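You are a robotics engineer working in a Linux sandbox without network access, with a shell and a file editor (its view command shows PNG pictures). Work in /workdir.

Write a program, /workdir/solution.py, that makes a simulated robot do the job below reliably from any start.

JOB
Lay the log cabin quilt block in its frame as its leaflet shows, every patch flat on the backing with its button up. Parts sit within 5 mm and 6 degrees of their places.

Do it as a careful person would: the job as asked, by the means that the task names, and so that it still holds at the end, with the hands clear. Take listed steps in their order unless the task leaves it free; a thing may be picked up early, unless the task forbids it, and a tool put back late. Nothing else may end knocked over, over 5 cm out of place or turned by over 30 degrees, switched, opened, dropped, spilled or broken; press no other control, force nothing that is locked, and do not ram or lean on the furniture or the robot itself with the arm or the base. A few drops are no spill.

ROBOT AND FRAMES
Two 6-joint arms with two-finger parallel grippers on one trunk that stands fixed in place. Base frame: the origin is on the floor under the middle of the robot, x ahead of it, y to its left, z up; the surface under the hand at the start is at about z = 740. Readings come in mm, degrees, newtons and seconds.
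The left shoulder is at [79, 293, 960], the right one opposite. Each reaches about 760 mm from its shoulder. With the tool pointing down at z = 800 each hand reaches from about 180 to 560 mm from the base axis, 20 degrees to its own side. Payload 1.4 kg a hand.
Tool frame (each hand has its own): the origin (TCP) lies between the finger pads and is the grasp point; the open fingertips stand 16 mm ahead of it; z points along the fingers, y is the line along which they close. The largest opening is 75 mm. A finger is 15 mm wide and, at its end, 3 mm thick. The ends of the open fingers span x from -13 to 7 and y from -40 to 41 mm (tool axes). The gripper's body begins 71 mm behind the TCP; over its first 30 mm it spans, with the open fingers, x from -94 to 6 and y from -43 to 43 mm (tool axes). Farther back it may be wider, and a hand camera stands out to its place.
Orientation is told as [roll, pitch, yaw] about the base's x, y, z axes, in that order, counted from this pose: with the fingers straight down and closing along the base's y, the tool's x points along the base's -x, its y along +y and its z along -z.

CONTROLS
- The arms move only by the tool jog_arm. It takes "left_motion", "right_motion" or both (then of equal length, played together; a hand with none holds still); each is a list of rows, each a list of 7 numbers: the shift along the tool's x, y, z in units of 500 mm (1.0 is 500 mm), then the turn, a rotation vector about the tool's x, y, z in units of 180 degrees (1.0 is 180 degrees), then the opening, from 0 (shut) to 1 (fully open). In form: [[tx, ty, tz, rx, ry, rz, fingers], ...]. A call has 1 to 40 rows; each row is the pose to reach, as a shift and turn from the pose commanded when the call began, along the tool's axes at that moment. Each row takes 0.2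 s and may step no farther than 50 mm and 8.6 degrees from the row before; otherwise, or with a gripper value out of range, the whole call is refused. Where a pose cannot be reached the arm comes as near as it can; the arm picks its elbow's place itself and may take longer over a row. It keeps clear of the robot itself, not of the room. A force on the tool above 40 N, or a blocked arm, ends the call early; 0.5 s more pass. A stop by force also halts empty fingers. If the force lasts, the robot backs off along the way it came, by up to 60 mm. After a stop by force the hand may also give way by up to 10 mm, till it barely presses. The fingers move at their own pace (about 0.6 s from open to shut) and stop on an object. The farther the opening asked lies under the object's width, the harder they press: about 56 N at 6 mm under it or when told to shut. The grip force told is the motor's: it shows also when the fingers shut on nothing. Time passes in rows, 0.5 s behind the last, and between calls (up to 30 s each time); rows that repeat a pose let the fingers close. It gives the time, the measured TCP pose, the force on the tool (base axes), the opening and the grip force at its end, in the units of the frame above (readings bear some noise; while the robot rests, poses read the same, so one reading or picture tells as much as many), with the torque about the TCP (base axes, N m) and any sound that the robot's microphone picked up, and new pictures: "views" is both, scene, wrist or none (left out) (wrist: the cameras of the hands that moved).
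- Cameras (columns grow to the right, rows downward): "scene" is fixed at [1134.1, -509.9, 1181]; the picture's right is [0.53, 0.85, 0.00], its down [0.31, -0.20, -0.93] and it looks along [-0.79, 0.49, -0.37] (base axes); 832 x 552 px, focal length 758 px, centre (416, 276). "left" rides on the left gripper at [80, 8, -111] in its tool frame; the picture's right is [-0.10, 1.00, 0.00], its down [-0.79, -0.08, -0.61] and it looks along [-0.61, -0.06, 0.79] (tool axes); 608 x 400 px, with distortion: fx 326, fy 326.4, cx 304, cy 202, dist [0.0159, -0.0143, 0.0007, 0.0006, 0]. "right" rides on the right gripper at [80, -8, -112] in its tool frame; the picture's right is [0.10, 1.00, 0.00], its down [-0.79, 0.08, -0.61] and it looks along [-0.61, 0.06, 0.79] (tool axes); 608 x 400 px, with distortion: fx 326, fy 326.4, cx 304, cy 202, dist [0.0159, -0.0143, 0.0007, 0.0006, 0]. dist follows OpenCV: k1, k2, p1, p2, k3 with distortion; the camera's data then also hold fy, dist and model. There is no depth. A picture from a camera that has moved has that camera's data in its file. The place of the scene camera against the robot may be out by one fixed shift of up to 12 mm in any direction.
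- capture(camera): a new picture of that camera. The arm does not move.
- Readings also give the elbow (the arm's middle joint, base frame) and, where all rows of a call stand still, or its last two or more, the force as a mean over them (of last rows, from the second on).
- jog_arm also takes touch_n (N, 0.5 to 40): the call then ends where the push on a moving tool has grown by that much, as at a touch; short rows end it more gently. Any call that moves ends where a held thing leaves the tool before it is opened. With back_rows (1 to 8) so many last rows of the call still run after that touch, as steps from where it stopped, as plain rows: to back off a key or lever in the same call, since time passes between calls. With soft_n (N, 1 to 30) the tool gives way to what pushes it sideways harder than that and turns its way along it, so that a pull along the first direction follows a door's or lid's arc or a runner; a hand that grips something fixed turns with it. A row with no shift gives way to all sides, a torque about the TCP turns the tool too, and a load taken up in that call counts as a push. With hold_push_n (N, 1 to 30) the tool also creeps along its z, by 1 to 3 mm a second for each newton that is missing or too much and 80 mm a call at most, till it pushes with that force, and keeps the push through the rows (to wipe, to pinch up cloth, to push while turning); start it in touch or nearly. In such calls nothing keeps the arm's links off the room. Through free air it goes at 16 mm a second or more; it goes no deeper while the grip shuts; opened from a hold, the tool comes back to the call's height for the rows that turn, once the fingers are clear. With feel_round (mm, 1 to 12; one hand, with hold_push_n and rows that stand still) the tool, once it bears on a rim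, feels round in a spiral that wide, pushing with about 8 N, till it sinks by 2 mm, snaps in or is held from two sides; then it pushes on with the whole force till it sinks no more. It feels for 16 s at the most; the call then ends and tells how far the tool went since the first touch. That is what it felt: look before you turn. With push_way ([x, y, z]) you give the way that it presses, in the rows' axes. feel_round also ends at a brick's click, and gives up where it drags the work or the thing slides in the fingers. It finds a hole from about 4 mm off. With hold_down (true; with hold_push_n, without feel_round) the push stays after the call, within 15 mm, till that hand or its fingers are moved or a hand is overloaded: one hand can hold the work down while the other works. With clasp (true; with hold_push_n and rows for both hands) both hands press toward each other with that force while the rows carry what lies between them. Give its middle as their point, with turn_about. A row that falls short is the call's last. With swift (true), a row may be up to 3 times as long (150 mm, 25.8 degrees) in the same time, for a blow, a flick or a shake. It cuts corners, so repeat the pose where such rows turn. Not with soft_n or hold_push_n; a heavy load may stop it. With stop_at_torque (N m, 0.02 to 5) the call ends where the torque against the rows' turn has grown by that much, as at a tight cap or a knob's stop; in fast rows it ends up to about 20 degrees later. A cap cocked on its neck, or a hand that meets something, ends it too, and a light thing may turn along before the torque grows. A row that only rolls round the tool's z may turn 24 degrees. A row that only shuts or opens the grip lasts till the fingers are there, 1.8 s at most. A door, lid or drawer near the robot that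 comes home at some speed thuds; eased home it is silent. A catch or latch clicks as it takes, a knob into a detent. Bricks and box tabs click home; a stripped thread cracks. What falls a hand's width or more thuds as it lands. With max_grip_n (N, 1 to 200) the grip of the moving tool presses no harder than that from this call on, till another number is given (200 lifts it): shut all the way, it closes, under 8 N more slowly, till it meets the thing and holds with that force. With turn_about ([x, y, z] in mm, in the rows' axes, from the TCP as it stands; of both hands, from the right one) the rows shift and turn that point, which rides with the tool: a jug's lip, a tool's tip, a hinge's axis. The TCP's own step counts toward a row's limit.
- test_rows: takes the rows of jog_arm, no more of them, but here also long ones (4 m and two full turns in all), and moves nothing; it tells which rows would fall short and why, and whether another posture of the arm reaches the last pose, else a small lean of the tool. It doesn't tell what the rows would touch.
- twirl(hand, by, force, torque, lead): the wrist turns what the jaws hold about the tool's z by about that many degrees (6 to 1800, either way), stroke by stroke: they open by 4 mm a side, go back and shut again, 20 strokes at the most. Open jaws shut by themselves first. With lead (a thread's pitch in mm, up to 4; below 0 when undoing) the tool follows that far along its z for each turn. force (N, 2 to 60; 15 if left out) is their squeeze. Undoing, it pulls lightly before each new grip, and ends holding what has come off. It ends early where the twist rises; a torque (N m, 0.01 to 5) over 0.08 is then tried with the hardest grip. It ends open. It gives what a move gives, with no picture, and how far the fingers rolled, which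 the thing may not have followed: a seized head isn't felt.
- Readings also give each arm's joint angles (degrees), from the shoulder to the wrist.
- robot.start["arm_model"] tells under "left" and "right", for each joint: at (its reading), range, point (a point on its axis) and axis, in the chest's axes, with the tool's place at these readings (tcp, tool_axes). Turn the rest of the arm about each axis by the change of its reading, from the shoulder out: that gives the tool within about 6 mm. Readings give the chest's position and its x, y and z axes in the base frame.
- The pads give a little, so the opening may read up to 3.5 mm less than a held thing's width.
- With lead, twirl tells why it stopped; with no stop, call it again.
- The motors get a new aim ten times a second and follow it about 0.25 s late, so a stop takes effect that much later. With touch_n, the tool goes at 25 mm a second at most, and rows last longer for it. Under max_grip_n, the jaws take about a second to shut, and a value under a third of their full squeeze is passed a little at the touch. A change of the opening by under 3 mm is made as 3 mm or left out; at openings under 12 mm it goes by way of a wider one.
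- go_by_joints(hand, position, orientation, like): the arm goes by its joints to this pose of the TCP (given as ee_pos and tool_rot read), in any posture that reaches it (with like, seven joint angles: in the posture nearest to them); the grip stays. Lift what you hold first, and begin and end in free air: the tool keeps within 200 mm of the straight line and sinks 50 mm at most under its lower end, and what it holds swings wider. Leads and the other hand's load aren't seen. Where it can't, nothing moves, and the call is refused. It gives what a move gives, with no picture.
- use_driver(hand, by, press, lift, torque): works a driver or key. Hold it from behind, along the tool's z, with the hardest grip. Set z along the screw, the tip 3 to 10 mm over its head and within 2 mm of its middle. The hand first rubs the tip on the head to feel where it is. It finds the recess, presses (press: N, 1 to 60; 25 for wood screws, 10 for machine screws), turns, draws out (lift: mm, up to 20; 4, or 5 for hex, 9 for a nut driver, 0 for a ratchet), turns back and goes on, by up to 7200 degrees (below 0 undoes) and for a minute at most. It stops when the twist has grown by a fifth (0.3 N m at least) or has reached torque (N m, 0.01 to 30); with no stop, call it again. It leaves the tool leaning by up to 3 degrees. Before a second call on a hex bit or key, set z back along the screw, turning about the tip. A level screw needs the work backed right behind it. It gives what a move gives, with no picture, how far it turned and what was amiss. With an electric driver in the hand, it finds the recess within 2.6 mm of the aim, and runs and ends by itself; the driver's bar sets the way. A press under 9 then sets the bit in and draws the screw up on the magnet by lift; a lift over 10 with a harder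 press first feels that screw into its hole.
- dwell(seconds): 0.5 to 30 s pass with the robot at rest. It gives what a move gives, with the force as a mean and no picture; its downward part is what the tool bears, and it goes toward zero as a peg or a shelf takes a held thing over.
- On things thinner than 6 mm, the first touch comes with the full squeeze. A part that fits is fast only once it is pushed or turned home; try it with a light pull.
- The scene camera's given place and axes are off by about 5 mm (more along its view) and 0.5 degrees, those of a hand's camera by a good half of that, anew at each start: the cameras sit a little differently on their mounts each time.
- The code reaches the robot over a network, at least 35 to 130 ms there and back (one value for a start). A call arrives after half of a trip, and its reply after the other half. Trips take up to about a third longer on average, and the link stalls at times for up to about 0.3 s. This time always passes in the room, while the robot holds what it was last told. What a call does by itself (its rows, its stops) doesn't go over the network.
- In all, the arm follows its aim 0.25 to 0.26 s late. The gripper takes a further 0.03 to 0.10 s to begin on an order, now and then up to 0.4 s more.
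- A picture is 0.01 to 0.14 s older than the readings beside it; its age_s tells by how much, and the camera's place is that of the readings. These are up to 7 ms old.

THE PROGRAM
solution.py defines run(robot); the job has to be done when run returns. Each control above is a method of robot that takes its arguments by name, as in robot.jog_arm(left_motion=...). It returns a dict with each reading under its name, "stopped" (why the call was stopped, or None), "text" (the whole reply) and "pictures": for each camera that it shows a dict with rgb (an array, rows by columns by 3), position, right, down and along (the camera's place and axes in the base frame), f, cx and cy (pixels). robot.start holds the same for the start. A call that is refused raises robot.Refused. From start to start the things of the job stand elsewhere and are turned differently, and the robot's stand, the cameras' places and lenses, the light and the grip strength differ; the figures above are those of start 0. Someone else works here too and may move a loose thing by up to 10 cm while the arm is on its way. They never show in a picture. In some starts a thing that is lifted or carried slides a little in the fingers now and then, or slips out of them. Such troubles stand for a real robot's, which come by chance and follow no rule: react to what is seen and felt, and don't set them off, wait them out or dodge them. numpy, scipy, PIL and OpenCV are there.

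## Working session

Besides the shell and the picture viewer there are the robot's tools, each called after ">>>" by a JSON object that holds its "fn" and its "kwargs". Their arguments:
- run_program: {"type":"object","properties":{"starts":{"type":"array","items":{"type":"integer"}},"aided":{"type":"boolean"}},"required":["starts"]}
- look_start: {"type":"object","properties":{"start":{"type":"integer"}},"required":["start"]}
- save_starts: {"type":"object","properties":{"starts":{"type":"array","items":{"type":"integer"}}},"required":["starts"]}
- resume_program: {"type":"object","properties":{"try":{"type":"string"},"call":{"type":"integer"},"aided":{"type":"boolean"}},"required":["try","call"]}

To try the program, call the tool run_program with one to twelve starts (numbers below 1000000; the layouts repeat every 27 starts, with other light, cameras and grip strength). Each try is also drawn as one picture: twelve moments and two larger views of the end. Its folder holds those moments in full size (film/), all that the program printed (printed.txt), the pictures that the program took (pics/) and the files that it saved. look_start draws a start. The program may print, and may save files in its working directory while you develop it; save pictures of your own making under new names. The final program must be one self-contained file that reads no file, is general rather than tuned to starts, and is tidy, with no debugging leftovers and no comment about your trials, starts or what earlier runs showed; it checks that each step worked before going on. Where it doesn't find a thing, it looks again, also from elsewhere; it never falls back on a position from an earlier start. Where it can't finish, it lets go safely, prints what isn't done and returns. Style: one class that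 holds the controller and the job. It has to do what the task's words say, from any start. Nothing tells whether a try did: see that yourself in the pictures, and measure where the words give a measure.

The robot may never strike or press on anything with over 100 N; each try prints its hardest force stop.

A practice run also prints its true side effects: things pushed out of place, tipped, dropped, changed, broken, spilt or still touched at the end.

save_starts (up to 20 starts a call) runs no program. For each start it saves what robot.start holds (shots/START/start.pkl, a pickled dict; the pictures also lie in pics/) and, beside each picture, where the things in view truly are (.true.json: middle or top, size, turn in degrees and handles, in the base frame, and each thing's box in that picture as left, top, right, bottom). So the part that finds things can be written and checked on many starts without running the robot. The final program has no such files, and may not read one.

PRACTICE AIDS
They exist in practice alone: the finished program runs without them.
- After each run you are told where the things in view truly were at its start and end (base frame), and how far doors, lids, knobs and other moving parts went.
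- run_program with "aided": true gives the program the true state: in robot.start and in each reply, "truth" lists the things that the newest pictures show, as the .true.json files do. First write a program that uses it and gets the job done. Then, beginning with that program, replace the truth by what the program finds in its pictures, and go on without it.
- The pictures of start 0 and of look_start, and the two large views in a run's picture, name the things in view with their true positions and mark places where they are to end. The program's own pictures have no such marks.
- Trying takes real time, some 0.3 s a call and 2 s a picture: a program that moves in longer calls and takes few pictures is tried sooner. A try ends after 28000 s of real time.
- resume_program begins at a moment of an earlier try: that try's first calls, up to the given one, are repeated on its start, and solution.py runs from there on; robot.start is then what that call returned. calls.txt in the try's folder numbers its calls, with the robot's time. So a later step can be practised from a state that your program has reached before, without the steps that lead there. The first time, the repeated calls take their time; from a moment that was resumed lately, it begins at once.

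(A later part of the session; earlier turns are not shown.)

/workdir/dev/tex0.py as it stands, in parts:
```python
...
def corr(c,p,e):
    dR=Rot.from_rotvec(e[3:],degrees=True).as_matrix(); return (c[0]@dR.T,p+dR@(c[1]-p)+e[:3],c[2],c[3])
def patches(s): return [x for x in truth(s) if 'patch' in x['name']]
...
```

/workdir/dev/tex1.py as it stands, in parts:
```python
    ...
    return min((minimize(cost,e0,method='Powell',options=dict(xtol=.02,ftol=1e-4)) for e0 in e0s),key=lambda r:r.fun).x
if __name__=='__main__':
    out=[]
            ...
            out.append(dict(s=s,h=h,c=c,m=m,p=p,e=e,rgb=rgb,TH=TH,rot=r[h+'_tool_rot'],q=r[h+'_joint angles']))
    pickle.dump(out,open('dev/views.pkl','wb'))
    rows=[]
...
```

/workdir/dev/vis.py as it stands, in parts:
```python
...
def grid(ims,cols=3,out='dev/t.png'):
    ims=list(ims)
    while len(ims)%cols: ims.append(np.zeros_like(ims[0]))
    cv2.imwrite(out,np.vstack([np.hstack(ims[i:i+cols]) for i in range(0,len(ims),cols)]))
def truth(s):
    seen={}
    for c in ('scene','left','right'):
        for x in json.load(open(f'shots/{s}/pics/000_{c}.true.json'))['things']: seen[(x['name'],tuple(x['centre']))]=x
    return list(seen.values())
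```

View /workdir/dev/t.png

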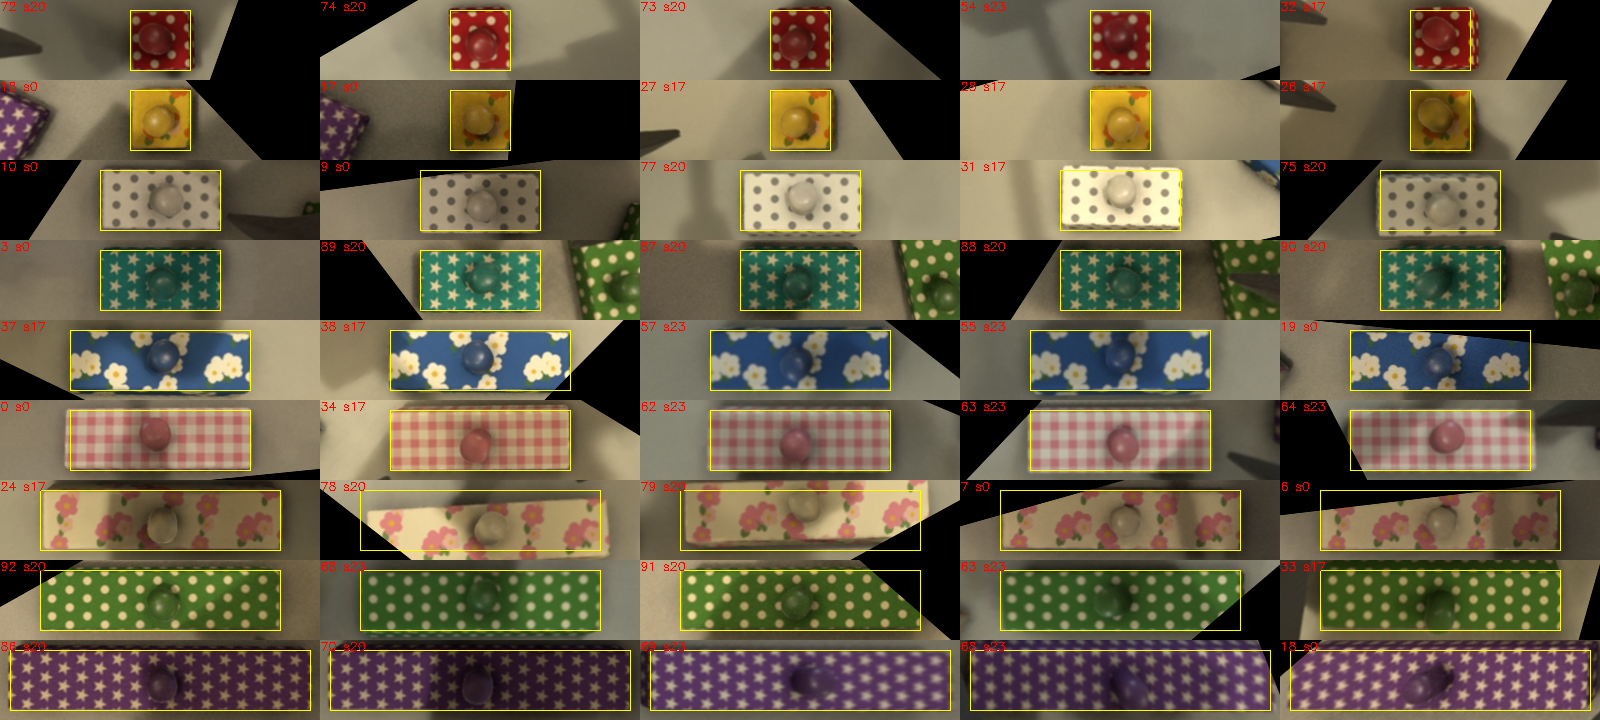

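```bash
cd /workdir; cat > dev/tex2.py <<'E'
import sys; sys.path.insert(0,'dev')
from tex1 import *
import scipy.sparse as sp, scipy.sparse.linalg as spl
np.set_printoptions(precision=2,suppress=True,linewidth=200)
views=pickle.load(open('dev/views.pkl','rb')); RES=2; MG=5; ZT=752.
starts=sorted(set(v['s'] for v in views)); cams=sorted(set((v['s'],v['h']) for v in views))
obj={s:np.array([[*x['centre'][:2],x['yaw']] for x in patches(s)],float) for s in starts}; obj0={s:o.copy() for s,o in obj.items()}
lens={k:np.zeros(3) for k in cams}; aff=np.zeros((9,6))
GR=[np.meshgrid((np.arange((L+2*MG)*RES)+.5)/RES-L/2-MG,(np.arange((30+2*MG)*RES)+.5)/RES-15-MG) for L in LEN]
def world(o,u,w,A=np.zeros(6)):
    u,w=u+A[0]+(A[2]*u+A[3]*w)/50,w+A[1]+(A[4]*u+A[5]*w)/50
    a=np.radians(o[2]); return np.array([o[0],o[1],ZT])+u[...,None]*np.array([-np.sin(a),np.cos(a),0])+w[...,None]*np.array([np.cos(a),np.sin(a),0])
def pj(c,P):
    Q=(P-c[1])@c[0].T; z=np.maximum(Q[...,2],1); x,y=Q[...,0]/z,Q[...,1]/z; r=np.minimum(x*x+y*y,2); d=c[3]; k=1+d[0]*r+d[1]*r*r
    return np.stack([c[2][0,0]*(x*k+2*d[2]*x*y+d[3]*(r+2*x*x))+c[2][0,2],c[2][1,1]*(y*k+2*d[3]*x*y+d[2]*(r+2*y*y))+c[2][1,2]],-1)
def vc(v,e=None,l=None):
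    c=corr(v['c'],v['p'],v['e'] if e is None else e); l=lens[(v['s'],v['h'])] if l is None else l
    K=c[2].copy(); K[0,0]+=l[0]; K[1,1]+=l[0]; K[:2,2]+=l[1:]; return (c[0],c[1],K,c[3])
def warp(v,k,A=np.zeros(6)):
    u,w=GR[k]; o=obj[v['s']][k]; P=world(o,u,w,A); c=vc(v); uv=pj(c,P).astype('f4')
    I=cv2.remap(v['rgb'].astype('f4'),uv,None,cv2.INTER_CUBIC); m=cv2.remap(v['m'].astype('f4'),uv,None,1)>.99
    d=np.array([o[0],o[1],ZT])-c[1]; a=np.radians(o[2]); e=np.array([d@[-np.sin(a),np.cos(a),0],d@[np.cos(a),np.sin(a),0]])/-d[2]*13
    t=np.clip((u*e[0]+w*e[1])/(e@e+1e-6),0,1); m&=np.hypot(u-t*e[0],w-t*e[1])>9
    return I,m,326*abs(d[2])/(d@d),e
def G(x,m,s): return cv2.GaussianBlur(x*m[...,None],(0,0),s*RES)/(cv2.GaussianBlur(m,(0,0),s*RES)[...,None]+1e-4)
def feat(x,m,s): return (G(x,m,s)+8)/(G(x,m,4)+8)-1
T=[None]*9; TM=[None]*9
for k,i in enumerate([72,18,10,3,37,62,24,92,86]): T[k],TM[k],_,_=warp(views[i],k)
def blocks(v,k,s):
    I,m,res,_=warp(v,k); u,w=GR[k]; m=np.float32(m&TM[k]&(np.abs(u)<LEN[k]/2-1.5)&(np.abs(w)<13.5))
    if m.sum()<600 or res<.7: return None
    fi=feat(I,m,s); ft=feat(T[k],m,np.hypot(s,.6*max(0,1/res-.45))); gy,gx=np.gradient(ft,1/RES,axis=(0,1)); m=cv2.erode(m,np.ones((3,3)))
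    M=m[...,None]; ncc=(fi*ft*M).sum()/np.sqrt((fi*fi*M).sum()*(ft*ft*M).sum()+1e-9); out=[]
    for a in np.arange(-LEN[k]/2,LEN[k]/2,15):
        for b in(-15,0):
            q=(m>0)&(u>a)&(u<a+15)&(w>b)&(w<b+15)
            if q.sum()<150: continue
            g=(fi[q]*ft[q]).sum()/(ft[q]**2).sum()
            if g<.15: continue
            J=-g*np.c_[gx[q].ravel(),gy[q].ravel()]; r=(fi[q]-g*ft[q]).ravel(); H=J.T@J; d=np.linalg.solve(H+1e-6*np.eye(2),J.T@r)
            C=np.linalg.inv(H+1e-6*np.eye(2))*np.mean((r-J@d)**2)*30+np.eye(2)*(.15/res)**2
            out.append((u[q].mean(),w[q].mean(),*d,*np.linalg.cholesky(np.linalg.inv(C)).T.ravel()))
    return (ncc,np.array(out)) if out else None
def ba(s,full,thr):
    nv=len(views); io={st:nv*6+27*i for i,st in enumerate(starts)}; il={c:nv*6+27*len(starts)+3*i for i,c in enumerate(cams)}; ia=nv*6+27*len(starts)+3*len(cams); N=ia+54
    H=np.zeros((N,N)); B=np.zeros(N); R=[]
    for i,v in enumerate(views):
        v['ncc']=np.zeros(9)
        for k in range(9):
            b=blocks(v,k,s)
            if b is None: continue
            v['ncc'][k]=b[0]
            if b[0]<thr: continue
            b=b[1]; o=obj[v['s']][k]; l=lens[(v['s'],v['h'])]
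            f=lambda x,du=0,dw=0:pj(vc(v,v['e']+x[:6],l+x[9:12]),world(o+x[6:9],b[:,0]+du,b[:,1]+dw,x[12:]))
            z=np.zeros(18); f0=f(z); Ji=np.linalg.inv(np.stack([f(z,.01)-f0,f(z,0,.01)-f0],-1)/.01)
            J=np.stack([(f(z+.01*e)-f0)/.01 for e in np.eye(18)],-1); W=b[:,4:].reshape(-1,2,2); J=W@Ji@J; r=(W@b[:,2:4,None])[...,0]
            wt=1/np.sqrt(1+(r**2).sum(1)/9)**.5; J=(J*wt[:,None,None]).reshape(-1,18); r=(r*wt[:,None]).ravel(); R+=list(np.hypot(b[:,2],b[:,3]))
            ix=np.r_[i*6:i*6+6,io[v['s']]+3*k:io[v['s']]+3*k+3,il[(v['s'],v['h'])]:il[(v['s'],v['h'])]+3,ia+6*k:ia+6*k+6]
            H[np.ix_(ix,ix)]+=J.T@J; B[ix]+=J.T@r
    def prior(ix,val,sd): H[ix,ix]+=1/np.array(sd)**2; B[ix]-=val/np.array(sd)**2
    for i,v in enumerate(views): prior(np.arange(i*6,i*6+6),v['e'],[15,15,8,4,4,4])
    for st in starts: prior(np.arange(io[st],io[st]+27),(obj[st]-obj0[st]).ravel(),[.3]*27)
    for c in cams: prior(np.arange(il[c],il[c]+3),lens[c],[5 if full>1 else .001]*3)
    prior(np.arange(ia,ia+54),0,[1 if full else .001]*54)
    x=np.linalg.solve(H,B); Cv=np.sqrt(np.diag(np.linalg.inv(H)))
    for i,v in enumerate(views): v['e']=v['e']+x[i*6:i*6+6]; v['sd']=Cv[i*6:i*6+6]
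    for st in starts: obj[st]+=x[io[st]:io[st]+27].reshape(9,3)
    for c in cams: lens[c]+=x[il[c]:il[c]+3]
    A=x[ia:].reshape(9,6)
    if full:
        for k in range(9):
            u,w=GR[k]; a=A[k]; uu,ww=u-a[0]-(a[2]*u+a[3]*w)/50,w-a[1]-(a[4]*u+a[5]*w)/50
            T[k]=cv2.remap(T[k],np.float32((uu+LEN[k]/2+MG)*RES-.5),np.float32((ww+15+MG)*RES-.5),cv2.INTER_CUBIC,borderMode=1)
    print(s,full,len(R),np.median(R),np.abs(A).max(),np.mean([v['ncc'].max()>.8 for v in views]),flush=True)
def average():
    for k in range(9):
        S=0; Wt=0; u,w=GR[k]; ins=(np.abs(u)<LEN[k]/2-1)&(np.abs(w)<14); st=[]
        for v in views:
            if v['ncc'][k]<.8: continue
            I,m,res,e=warp(v,k); mi=np.float32(m&ins&TM[k])
            if mi.sum()<500: continue
            tab=np.median(v['rgb'][v['m']>0],0); I=I*(tab.mean()/tab)
            gain=(G(T[k],mi,5).mean(2)+2)/(G(I,mi,5).mean(2)+2); g0=np.median(gain[mi>0]); wt=np.float32(m)*res**4
            st.append((np.where(m&ins,np.log(g0/gain),np.nan),res)); S=S+I*(gain*wt)[...,None]; Wt=Wt+wt
        T[k]=np.float32(S/(Wt[...,None]+1e-9)); TM[k]=Wt>0
        low=np.nanmedian(np.array([a for a,r in st]),0); mi=np.float32(np.isfinite(low)); low=G(np.float32(np.nan_to_num(low))[...,None].repeat(3,2),mi,5)
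        T[k]=np.float32(T[k]*np.exp(low)); T[k]*=215/np.percentile(T[k].max(2)[ins&TM[k]],97)
if __name__=='__main__':
    import warnings; warnings.simplefilter('ignore')
    for s,thr in((2,.1),(2,.1),(1.5,.2),(1.2,.3),(1,.4)): ba(s,0,thr)
    for it in range(3):
        average(); ba(.8,1,.6); ba(.6,2 if it else 1,.7)
    average()
    print({k:v for k,v in lens.items()}); print({s:(obj[s]-obj0[s]).std(0) for s in starts})
    pickle.dump((T,TM,views,obj,lens),open('dev/tex2.pkl','wb'))
    ims=[]
    for k in range(9):
        im=np.zeros((160,640,3),np.uint8); t=cv2.resize(np.uint8(np.clip(T[k][...,::-1],0,255)),None,fx=2,fy=2,interpolation=2); im[:,:t.shape[1]]=t
        cv2.rectangle(im,(19,19),(20+LEN[k]*4,140),(0,255,255),1); ims.append(im)
    grid(ims,2)
E
time python3 dev/tex2.py
```

```text
2 0 1788 1.274033343015126 0.0006565860205413319 0.6382978723404256
2 0 1988 0.353764533741724 0.0013124806452896143 0.7446808510638298
1.5 0 2007 0.19168133518392377 0.0015680256796016406 0.7659574468085106
1.2 0 2024 0.1619096123894477 0.0015978631374773875 0.776595744680851
1 0 2022 0.15443434734869854 0.0016133213054313597 0.776595744680851
0.8 1 2048 0.11799086151695573 1.3811164426610127 0.776595744680851
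0.6 1 2050 0.07095824490302804 0.2180221258386304 0.776595744680851
0.8 1 2073 0.05076827926996034 0.23162000690252862 0.776595744680851
0.6 2 2071 0.04684312272945474 0.19427585172656184 0.776595744680851
0.8 1 2082 0.03959253097286827 0.176828211823153 0.776595744680851
0.6 2 2078 0.04444826066866849 0.15279358503403953 0.776595744680851
{(0, 'left'): array([ 3.13, -0.38,  1.79]), (0, 'right'): array([ 3.2 , -0.53,  1.78]), (17, 'right'): array([ 2.4 , -0.29,  1.52]), (20, 'left'): array([ 2.32, -0.33,  1.26]), (20, 'right'): array([ 0.39, -0.43, -0.14]), (23, 'left'): array([ 3.18, -0.44,  1.82]), (23, 'right'): array([0., 0., 0.])}
{0: array([0.15, 0.13, 0.29]), 17: array([0.14, 0.19, 0.31]), 20: array([0.06, 0.19, 0.21]), 23: array([0.18, 0.13, 0.18])}
real	0m44.324s
user	0m45.030s
sys	0m0.534s
```

View /workdir/dev/t.png

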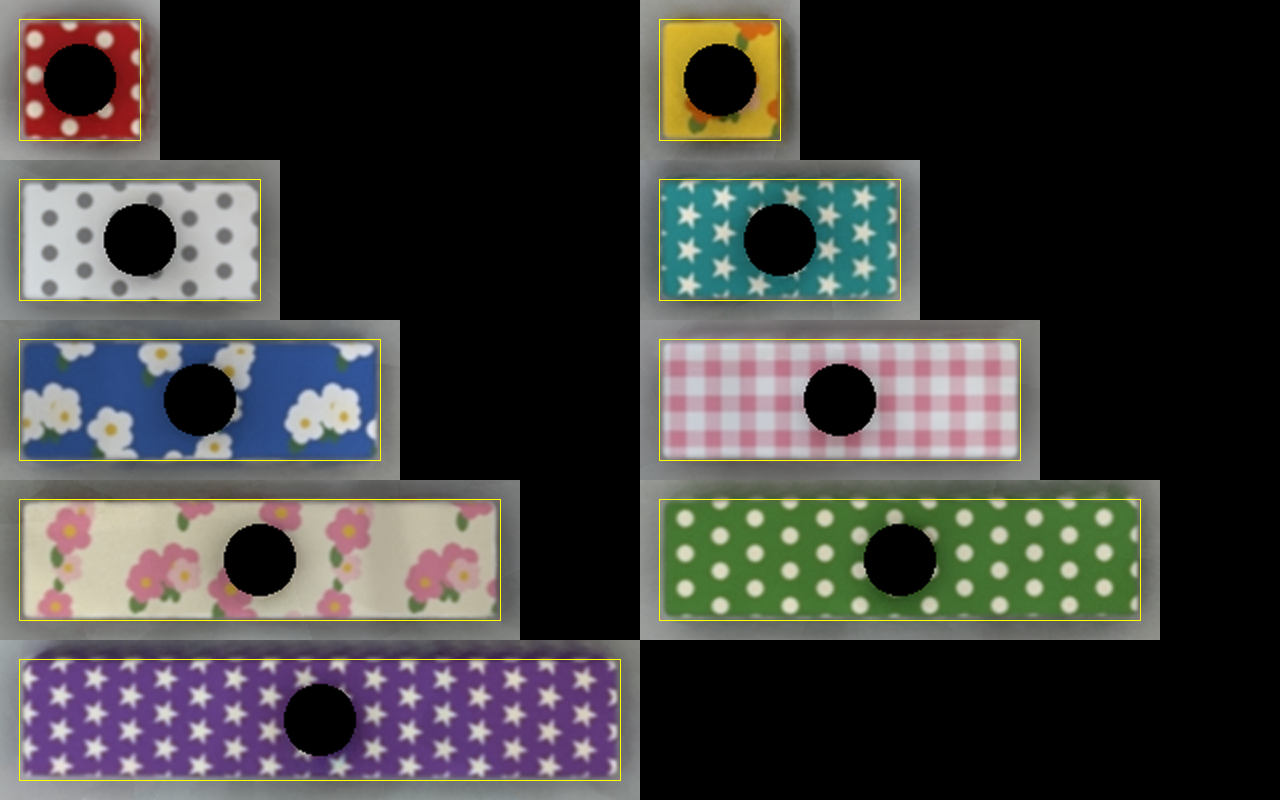

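```bash
cd /workdir; python3 - <<'E'
s=open('dev/tex2.py').read()
s=s.replace("lens={k:np.zeros(3) for k in cams}","lens={k:np.array([3.2,-.5,1.8,0,0,0]) for k in cams}")
s=s.replace("K[1,1]+=l[0]; K[:2,2]+=l[1:]; return (c[0],c[1],K,c[3])","K[1,1]+=l[0]+l[3]; K[:2,2]+=l[1:3]; return (c[0],c[1],K,c[3]+[l[4]/300,l[5]/300,0,0,0])")
s=s.replace("il={c:nv*6+27*len(starts)+3*i for i,c in enumerate(cams)}; ia=nv*6+27*len(starts)+3*len(cams)","il={c:nv*6+27*len(starts)+6*i for i,c in enumerate(cams)}; ia=nv*6+27*len(starts)+6*len(cams)")
s=s.replace("l+x[9:12]","l+x[9:15]").replace("x[12:]","x[15:]").replace("zeros(18)","zeros(21)").replace("eye(18)","eye(21)").replace("-1,18)","-1,21)").replace("il[(v['s'],v['h'])]+3","il[(v['s'],v['h'])]+6")
s=s.replace("prior(np.arange(il[c],il[c]+3),lens[c],[5 if full>1 else .001]*3)","prior(np.arange(il[c],il[c]+6),0,[10 if full>1 else .001]*6)").replace("x[il[c]:il[c]+3]","x[il[c]:il[c]+6]")
s=s.replace("for it in range(3):","for it in range(4):").replace("print({k:v for k,v in lens.items()})","[print(k,v) for k,v in lens.items()]")
s+='''    for v in views:
        if v['ncc'].max()>.8 and v['s'] in(0,17) and v['h']=='right' and v['sd'][3:].max()<.4:
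            az=np.radians(v['q'][0]); A=np.array([[np.cos(az),np.sin(az),0],[-np.sin(az),np.cos(az),0],[0,0,1]])
            print(v['s'],np.round(v['q']).astype(int)[[0,1,3,4,5,6]],np.round(A@v['e'][:3],1),np.round(A@v['e'][3:],1))
'''
open('dev/tex2.py','w').write(s)
E
time python3 dev/tex2.py | tail -n +9
```

```text
0.6 2 2079 0.04205754374544331 0.10596592500518491 0.776595744680851
0.8 1 2098 0.04131225456052879 0.20390350538363244 0.776595744680851
0.6 2 2097 0.03795782649236227 0.14775985243851902 0.776595744680851
0.8 1 2099 0.038401052761715196 0.20882642602132623 0.776595744680851
0.6 2 2096 0.0357126510275082 0.14509112720315526 0.776595744680851
(0, 'left') [ 5.62 -0.39  7.42 -2.82  0.19 -0.28]
(0, 'right') [ 5.49 -0.47  7.05 -2.7   0.21 -0.14]
(17, 'right') [ 3.12 -0.27  3.08 -0.87  0.32 -0.24]
(20, 'left') [ 3.48 -0.32  4.43 -1.73 -0.03 -0.02]
(20, 'right') [ 0.08 -0.28  2.59 -2.52 -0.05  0.27]
(23, 'left') [ 4.17 -0.46  4.37 -1.35  0.2  -0.31]
(23, 'right') [ 3.2 -0.5  1.8  0.   0.   0. ]
{0: array([0.15, 0.13, 0.29]), 17: array([0.13, 0.19, 0.31]), 20: array([0.06, 0.19, 0.21]), 23: array([0.18, 0.13, 0.17])}
0 [ 37  36 100  45  90 -74] [ -2.7 -10.4   0.2] [0.6 3.6 0.7]
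0 [22 53 68 58 90  1] [ 0.7 -7.6  3.2] [0.8 3.  0.7]
0 [ 48  28 114  39  90 -55] [ -4.2 -12.7   0.5] [0.5 3.5 0.8]
0 [ 14  22 122  36  90  73] [ 0.  -2.2  2.6] [0.6 2.7 1.3]
0 [28 36 99 44 90 14] [ 0.  -8.3  3.1] [0.7 2.9 0.7]
0 [44 49 75 56 90 16] [ -2.  -13.3   1.2] [0.5 3.1 0.9]
0 [46 49 75 56 90  8] [ -2.9 -14.4   1. ] [0.5 3.2 0.7]
0 [ 34  31 109  40  90  82] [-1.  -9.8  1.1] [0.4 2.9 1. ]
0 [36 66 45 69 90 26] [-3.4 -6.4  0.6] [0.6 3.1 1.3]
0 [ 45  63  52  66  90 -16] [ -3.5 -13.6  -0.5] [0.5 3.6 0.8]
0 [29 45 83 52 90 78] [-1.6 -7.6  0.8] [0.3 3.2 1.3]
0 [30 77 20 82 90 46] [-14.8  17.4  -2.3] [0.8 3.7 3.6]
0 [30 69 40 72 90 79] [-7.1  4.8 -1.2] [0.5 3.5 2.4]
0 [31 79 17 83 90 59] [-15.8  18.   -3.2] [0.8 3.7 3.7]
17 [48 49 72 58 90 61] [ 3.4  6.6 -2.5] [-2.3 -1.9  2.1]
17 [55 61 49 69 90  0] [ 4.8  5.2 -3.3] [-2.4 -1.4  1.8]
17 [ 64  50  73  58  90 -62] [ 7.   5.8 -1.4] [-2.6 -1.6  1.7]
17 [  9  28 108  43  90  60] [-0.1  1.6 -0. ] [-1.9 -2.3  2.3]
17 [19 35 96 48 90  0] [1.2 2.1 0.2] [-2.  -2.   1.9]
17 [ 30  29 108  44  90 -60] [2.2 2.9 2. ] [-2.2 -1.8  1.8]
17 [35 63 46 71 90 63] [ 2.3  3.8 -1.9] [-2.2 -1.9  1.8]
17 [39 78 15 85 90 22] [ 2.4  4.  -5.9] [-2.3 -0.5  1.8]
17 [23 56 60 65 90 62] [ 1.4  4.7 -2.2] [-2.1 -1.7  2.4]
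17 [ 38  56  59  65  90 -62] [3.  3.8 0.1] [-2.4 -1.5  1.8]
17 [ 23  50  73  58  90 -62] [2.  3.2 1.7] [-2.2 -1.9  1.9]
real	0m59.498s
user	0m59.794s
sys	0m0.495s
```

```bash
cd /workdir
sed -i 's/prior(np.arange(il\[c\],il\[c\]+6),0,\[10 if full>1 else .001\]\*6)/prior(np.arange(il[c],il[c]+6),0,[.001]*6)/' dev/tex2.py; python3 dev/tex2.py > /dev/null
cat > dev/dims.py <<'E'
import sys; sys.path.insert(0,'dev')
import tex2
from tex2 import *
from scipy.optimize import least_squares
from scipy.ndimage import map_coordinates
T,TM,views,obj,lens=pickle.load(open('dev/tex2.pkl','rb'))
good=[v for v in views if v['ncc'].max()>.8 and v['sd'][3:].max()<.5 and v['sd'][:3].max()<.8]
FR={s:np.array([[*x['centre'][:2],x['yaw']] for x in truth(s) if 'frame' in x['name']][0],float) for s in starts}
def field(v):
    f=cv2.GaussianBlur(v['rgb'].astype('f4'),(0,0),.7); tab=np.median(f[v['m']>0],0); f=f/tab
    return f[...,0]-1.25*f[...,2]
for v in good: v['F']=field(v)
def side(o,j,h,t,z,hv=None):
    a=np.radians(o[2]+90*j); n=np.array([np.cos(a),np.sin(a),0]); e=np.array([-n[1],n[0],0])
    return np.array([o[0],o[1],z])+h*n+t[:,None]*e,n,e
def measure(v,P,n,e,sg,rad):
    c=vc(v); uv=pj(c,P); tt=pj(c,P+e)-uv; tt/=np.linalg.norm(tt,axis=1,keepdims=True); nn=np.c_[tt[:,1],-tt[:,0]]; nn*=np.sign(((pj(c,P+sg*n)-uv)*nn).sum(1))[:,None]
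    s=np.arange(-rad,rad+.01,.25); q=uv[:,None]+s[:,None]*nn[:,None]
    g=-cv2.GaussianBlur(np.gradient(map_coordinates(v['F'],[q[...,1],q[...,0]],order=1),axis=1),(7,1),2)*4
    ok=(map_coordinates(v['m'],[q[...,1],q[...,0]],order=0).min(1)>0)&(((P-c[1])@c[0][2])>40); j=g.argmax(1); ok&=(j>0)&(j<len(s)-1)&(g.max(1)>.04)
    return uv+s[j][:,None]*nn,nn,ok
def model(x):
    out=[]
    for v in good:
        i=starts.index(v['s']); o=FR[v['s']]+x[8+3*i:11+3*i]; c=vc(v)
        for j in range(4):
            t=np.linspace(-65,65,14); n=side(o,j,0,t,0)[1]; d=(c[1][:2]-o[:2])@n[:2]
            if abs(d-89)>25: out.append((v,*side(o,j,x[0],t,x[2] if d>89 else x[3]),1,'ob' if d>89 else 'ot'))
            if abs(d-76)>25: out.append((v,*side(o,j,x[1],t,x[4] if d<76 else x[3]),-1,'ib' if d<76 else 'it'))
            o1=obj[v['s']][1]; n=side(o1,j,0,t,0)[1]; d=(c[1][:2]-o1[:2])@n[:2]
            if abs(d-15)>20: out.append((v,*side(o1,j,x[5],t[::2]/6,x[6] if d>15 else x[7]),1,'yb' if d>15 else 'yt'))
    return out
x=np.r_[89.5,76,740,758,744,14.8,740,752,np.zeros(12)]
for rad in(7,5,4,3,3):
    E=[measure(v,P,n,e,sg,rad) for v,P,n,e,sg,k in model(x)]; K=[m[5] for m in model(x)]; x0=x.copy()
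    def res(x):
        m=model(x)
        if len(m)!=len(E): m=model(x0)
        return np.concatenate([((pj(vc(a[0]),a[1])-e)*nn).sum(1)[ok] for a,(e,nn,ok) in zip(m,E)]+[x[8:]/.3,[(x[7]-752)/.5]])
    r0=res(x); J=np.stack([(res(x+1e-3*d)-r0)/1e-3 for d in np.eye(len(x))],1)
    r=least_squares(lambda d:r0+J@d,0*x,loss='soft_l1',f_scale=.5); x=x+r.x
    print(x[:8],np.median(np.abs(r.fun)),{k:int(sum(e[2].sum() for e,kk in zip(E,K) if kk==k)) for k in set(K)})
E
python3 dev/dims.py
```

```text
[ 88.73  75.82 739.65 755.67 745.87  14.28 738.8  751.6 ] 0.2434254963129706 {'it': 191, 'yb': 176, 'yt': 210, 'ib': 179, 'ob': 233, 'ot': 167}
[ 88.79  75.77 739.74 755.62 745.89  14.32 738.82 751.47] 0.2500634529795706 {'it': 203, 'yb': 191, 'yt': 202, 'ib': 179, 'ob': 240, 'ot': 177}
[ 88.8   75.75 739.79 755.62 745.9   14.34 738.84 751.39] 0.24976138685789295 {'it': 206, 'yb': 195, 'yt': 201, 'ib': 183, 'ob': 234, 'ot': 182}
[ 88.84  75.69 740.04 755.62 745.97  14.36 738.87 751.33] 0.23632279105389892 {'it': 209, 'yb': 193, 'yt': 201, 'ib': 183, 'ob': 218, 'ot': 183}
[ 88.86  75.68 740.04 755.6  745.96  14.37 738.88 751.33] 0.24925240420277997 {'it': 209, 'yb': 193, 'yt': 201, 'ib': 184, 'ob': 220, 'ot': 183}
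```

```bash
cd /workdir; ls; ls dev runs; cat dev/kin.py; cat dev/vis.py
```

```text
dev
pics
runs
shots
solution.py
start0
dev:
collect.py
dims.py
finger.pkl
finger.py
harness.py
kin.py
leaf.py
ov.py
ov0.png
ov18.png
ov27.png
ov36.png
ov9.png
sheet.py
t.png
t2.png
tex0.pkl
tex0.py
tex1.py
tex2.pkl
tex2.py
views.pkl
vis.py

runs:
002_start1
004_start3
005_start0
006_start0
007_start0
008_start0
009_start17
009_start20
009_start23
import numpy as np
from scipy.spatial.transform import Rotation as Rot
R0=np.diag([-1.,1,-1])
def rpy2R(r): return Rot.from_euler('xyz',r,degrees=True).as_matrix()@R0
def tool(yaw,tilt): return Rot.from_euler('z',yaw,degrees=True).as_matrix()@Rot.from_euler('y',-tilt,degrees=True).as_matrix()@R0
def ik(side,p,R):
    base=np.array([60,300*side,960.])
    x,y,z=R.T
    W=p-166.6*z-44*x-base
    az=np.arctan2(W[1],W[0]); r=np.hypot(W[0],W[1])
    e=np.array([np.cos(az),np.sin(az),0]); t=np.array([-e[1],e[0],0])
    s=np.arctan2(z@e,z[2]) % (2*np.pi)
    lean=np.degrees(np.arcsin(z@t))
    u=np.array([np.sin(s),np.cos(s)])
    P=np.array([r-20,W[2]])-73.8*u
    d=np.hypot(*P)
    n=np.cos(s)*e-np.sin(s)*np.array([0,0,1.])
    roll=np.degrees(np.arctan2(np.cross(n,x)@z,n@x))
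    c=(d*d-264**2-252.2**2)/(2*264*252.2)
    b=np.degrees(np.arccos(np.clip(c,-1,1)))
    q2=np.degrees(np.arctan2(P[0],P[1])-np.arctan2(252.2*np.sin(np.radians(b)),264+252.2*np.cos(np.radians(b))))
    q4=b+13.77
    return d,np.array([np.degrees(az),q2,q4,np.degrees(s)-q2-q4,lean,roll])
if __name__=='__main__':
    print(ik(-1,np.array([317.3,-105.3,981.8]),rpy2R([0.4,-0.1,0])))
    print(ik(1,np.array([355.3, 171.7, 958.9]),rpy2R([-0.3,-0.1,0])))
    print('yaw rel',[t for t in range(-30,51,10)])
    for yaw in range(0,181,15):
        row=[]
        for tilt in range(-30,51,10):
            best=0
            for r in range(300,800,2):
                d,q=ik(-1,np.array([60+r,-300,765.]),tool(yaw,tilt))
                if d<510 and abs(q[5])<116 and abs(q[3])<87: best=r
            row.append(best)
        print(yaw,row)
import numpy as np,cv2,pickle,json
def cam(p):
    R=np.array([p['right'],p['down'],p['along']],float); u,_,vt=np.linalg.svd(R); R=u@vt
    K=np.array([[p['f'],0,p['cx']],[0,p.get('fy',p['f']),p['cy']],[0,0,1.]])
    return R,np.array(p['position'],float),K,np.array(p.get('dist',np.zeros(5)),float)
def proj(c,P):
    R,t,K,d=c
    return cv2.projectPoints((np.asarray(P,float).reshape(-1,3)-t)@R.T,np.zeros(3),np.zeros(3),K,d)[0][:,0]
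def rect(x,z,sx=None,sy=None):
    a=np.radians(x['yaw']); ex=np.array([np.cos(a),np.sin(a),0]); ey=np.array([-np.sin(a),np.cos(a),0])
    c=np.array([*x['centre'][:2],z]); sx=sx or x['size'][0]; sy=sy or x['size'][1]
    return np.array([c+i*sx/2*ex+j*sy/2*ey for i,j in((1,1),(-1,1),(-1,-1),(1,-1))])
def overlay(p,things,c=None):
    im=p['rgb'][...,::-1].copy(); c=c or cam(p)
    for x in things:
        if 'patch' in x['name'] or 'frame' in x['name']:
            P=rect(x,752 if 'patch' in x['name'] else 758)
            if ((P-c[1])@c[0][2]).min()>30 and np.abs(proj(c,P)).max()<900:
                cv2.polylines(im,[np.int32(proj(c,P)*16)],True,(0,255,255),1,cv2.LINE_AA,4)
    return im
def grid(ims,cols=3,out='dev/t.png'):
    ims=list(ims)
    while len(ims)%cols: ims.append(np.zeros_like(ims[0]))
    cv2.imwrite(out,np.vstack([np.hstack(ims[i:i+cols]) for i in range(0,len(ims),cols)]))
def truth(s):
    seen={}
    for c in ('scene','left','right'):
        for x in json.load(open(f'shots/{s}/pics/000_{c}.true.json'))['things']: seen[(x['name'],tuple(x['centre']))]=x
    return list(seen.values())
```

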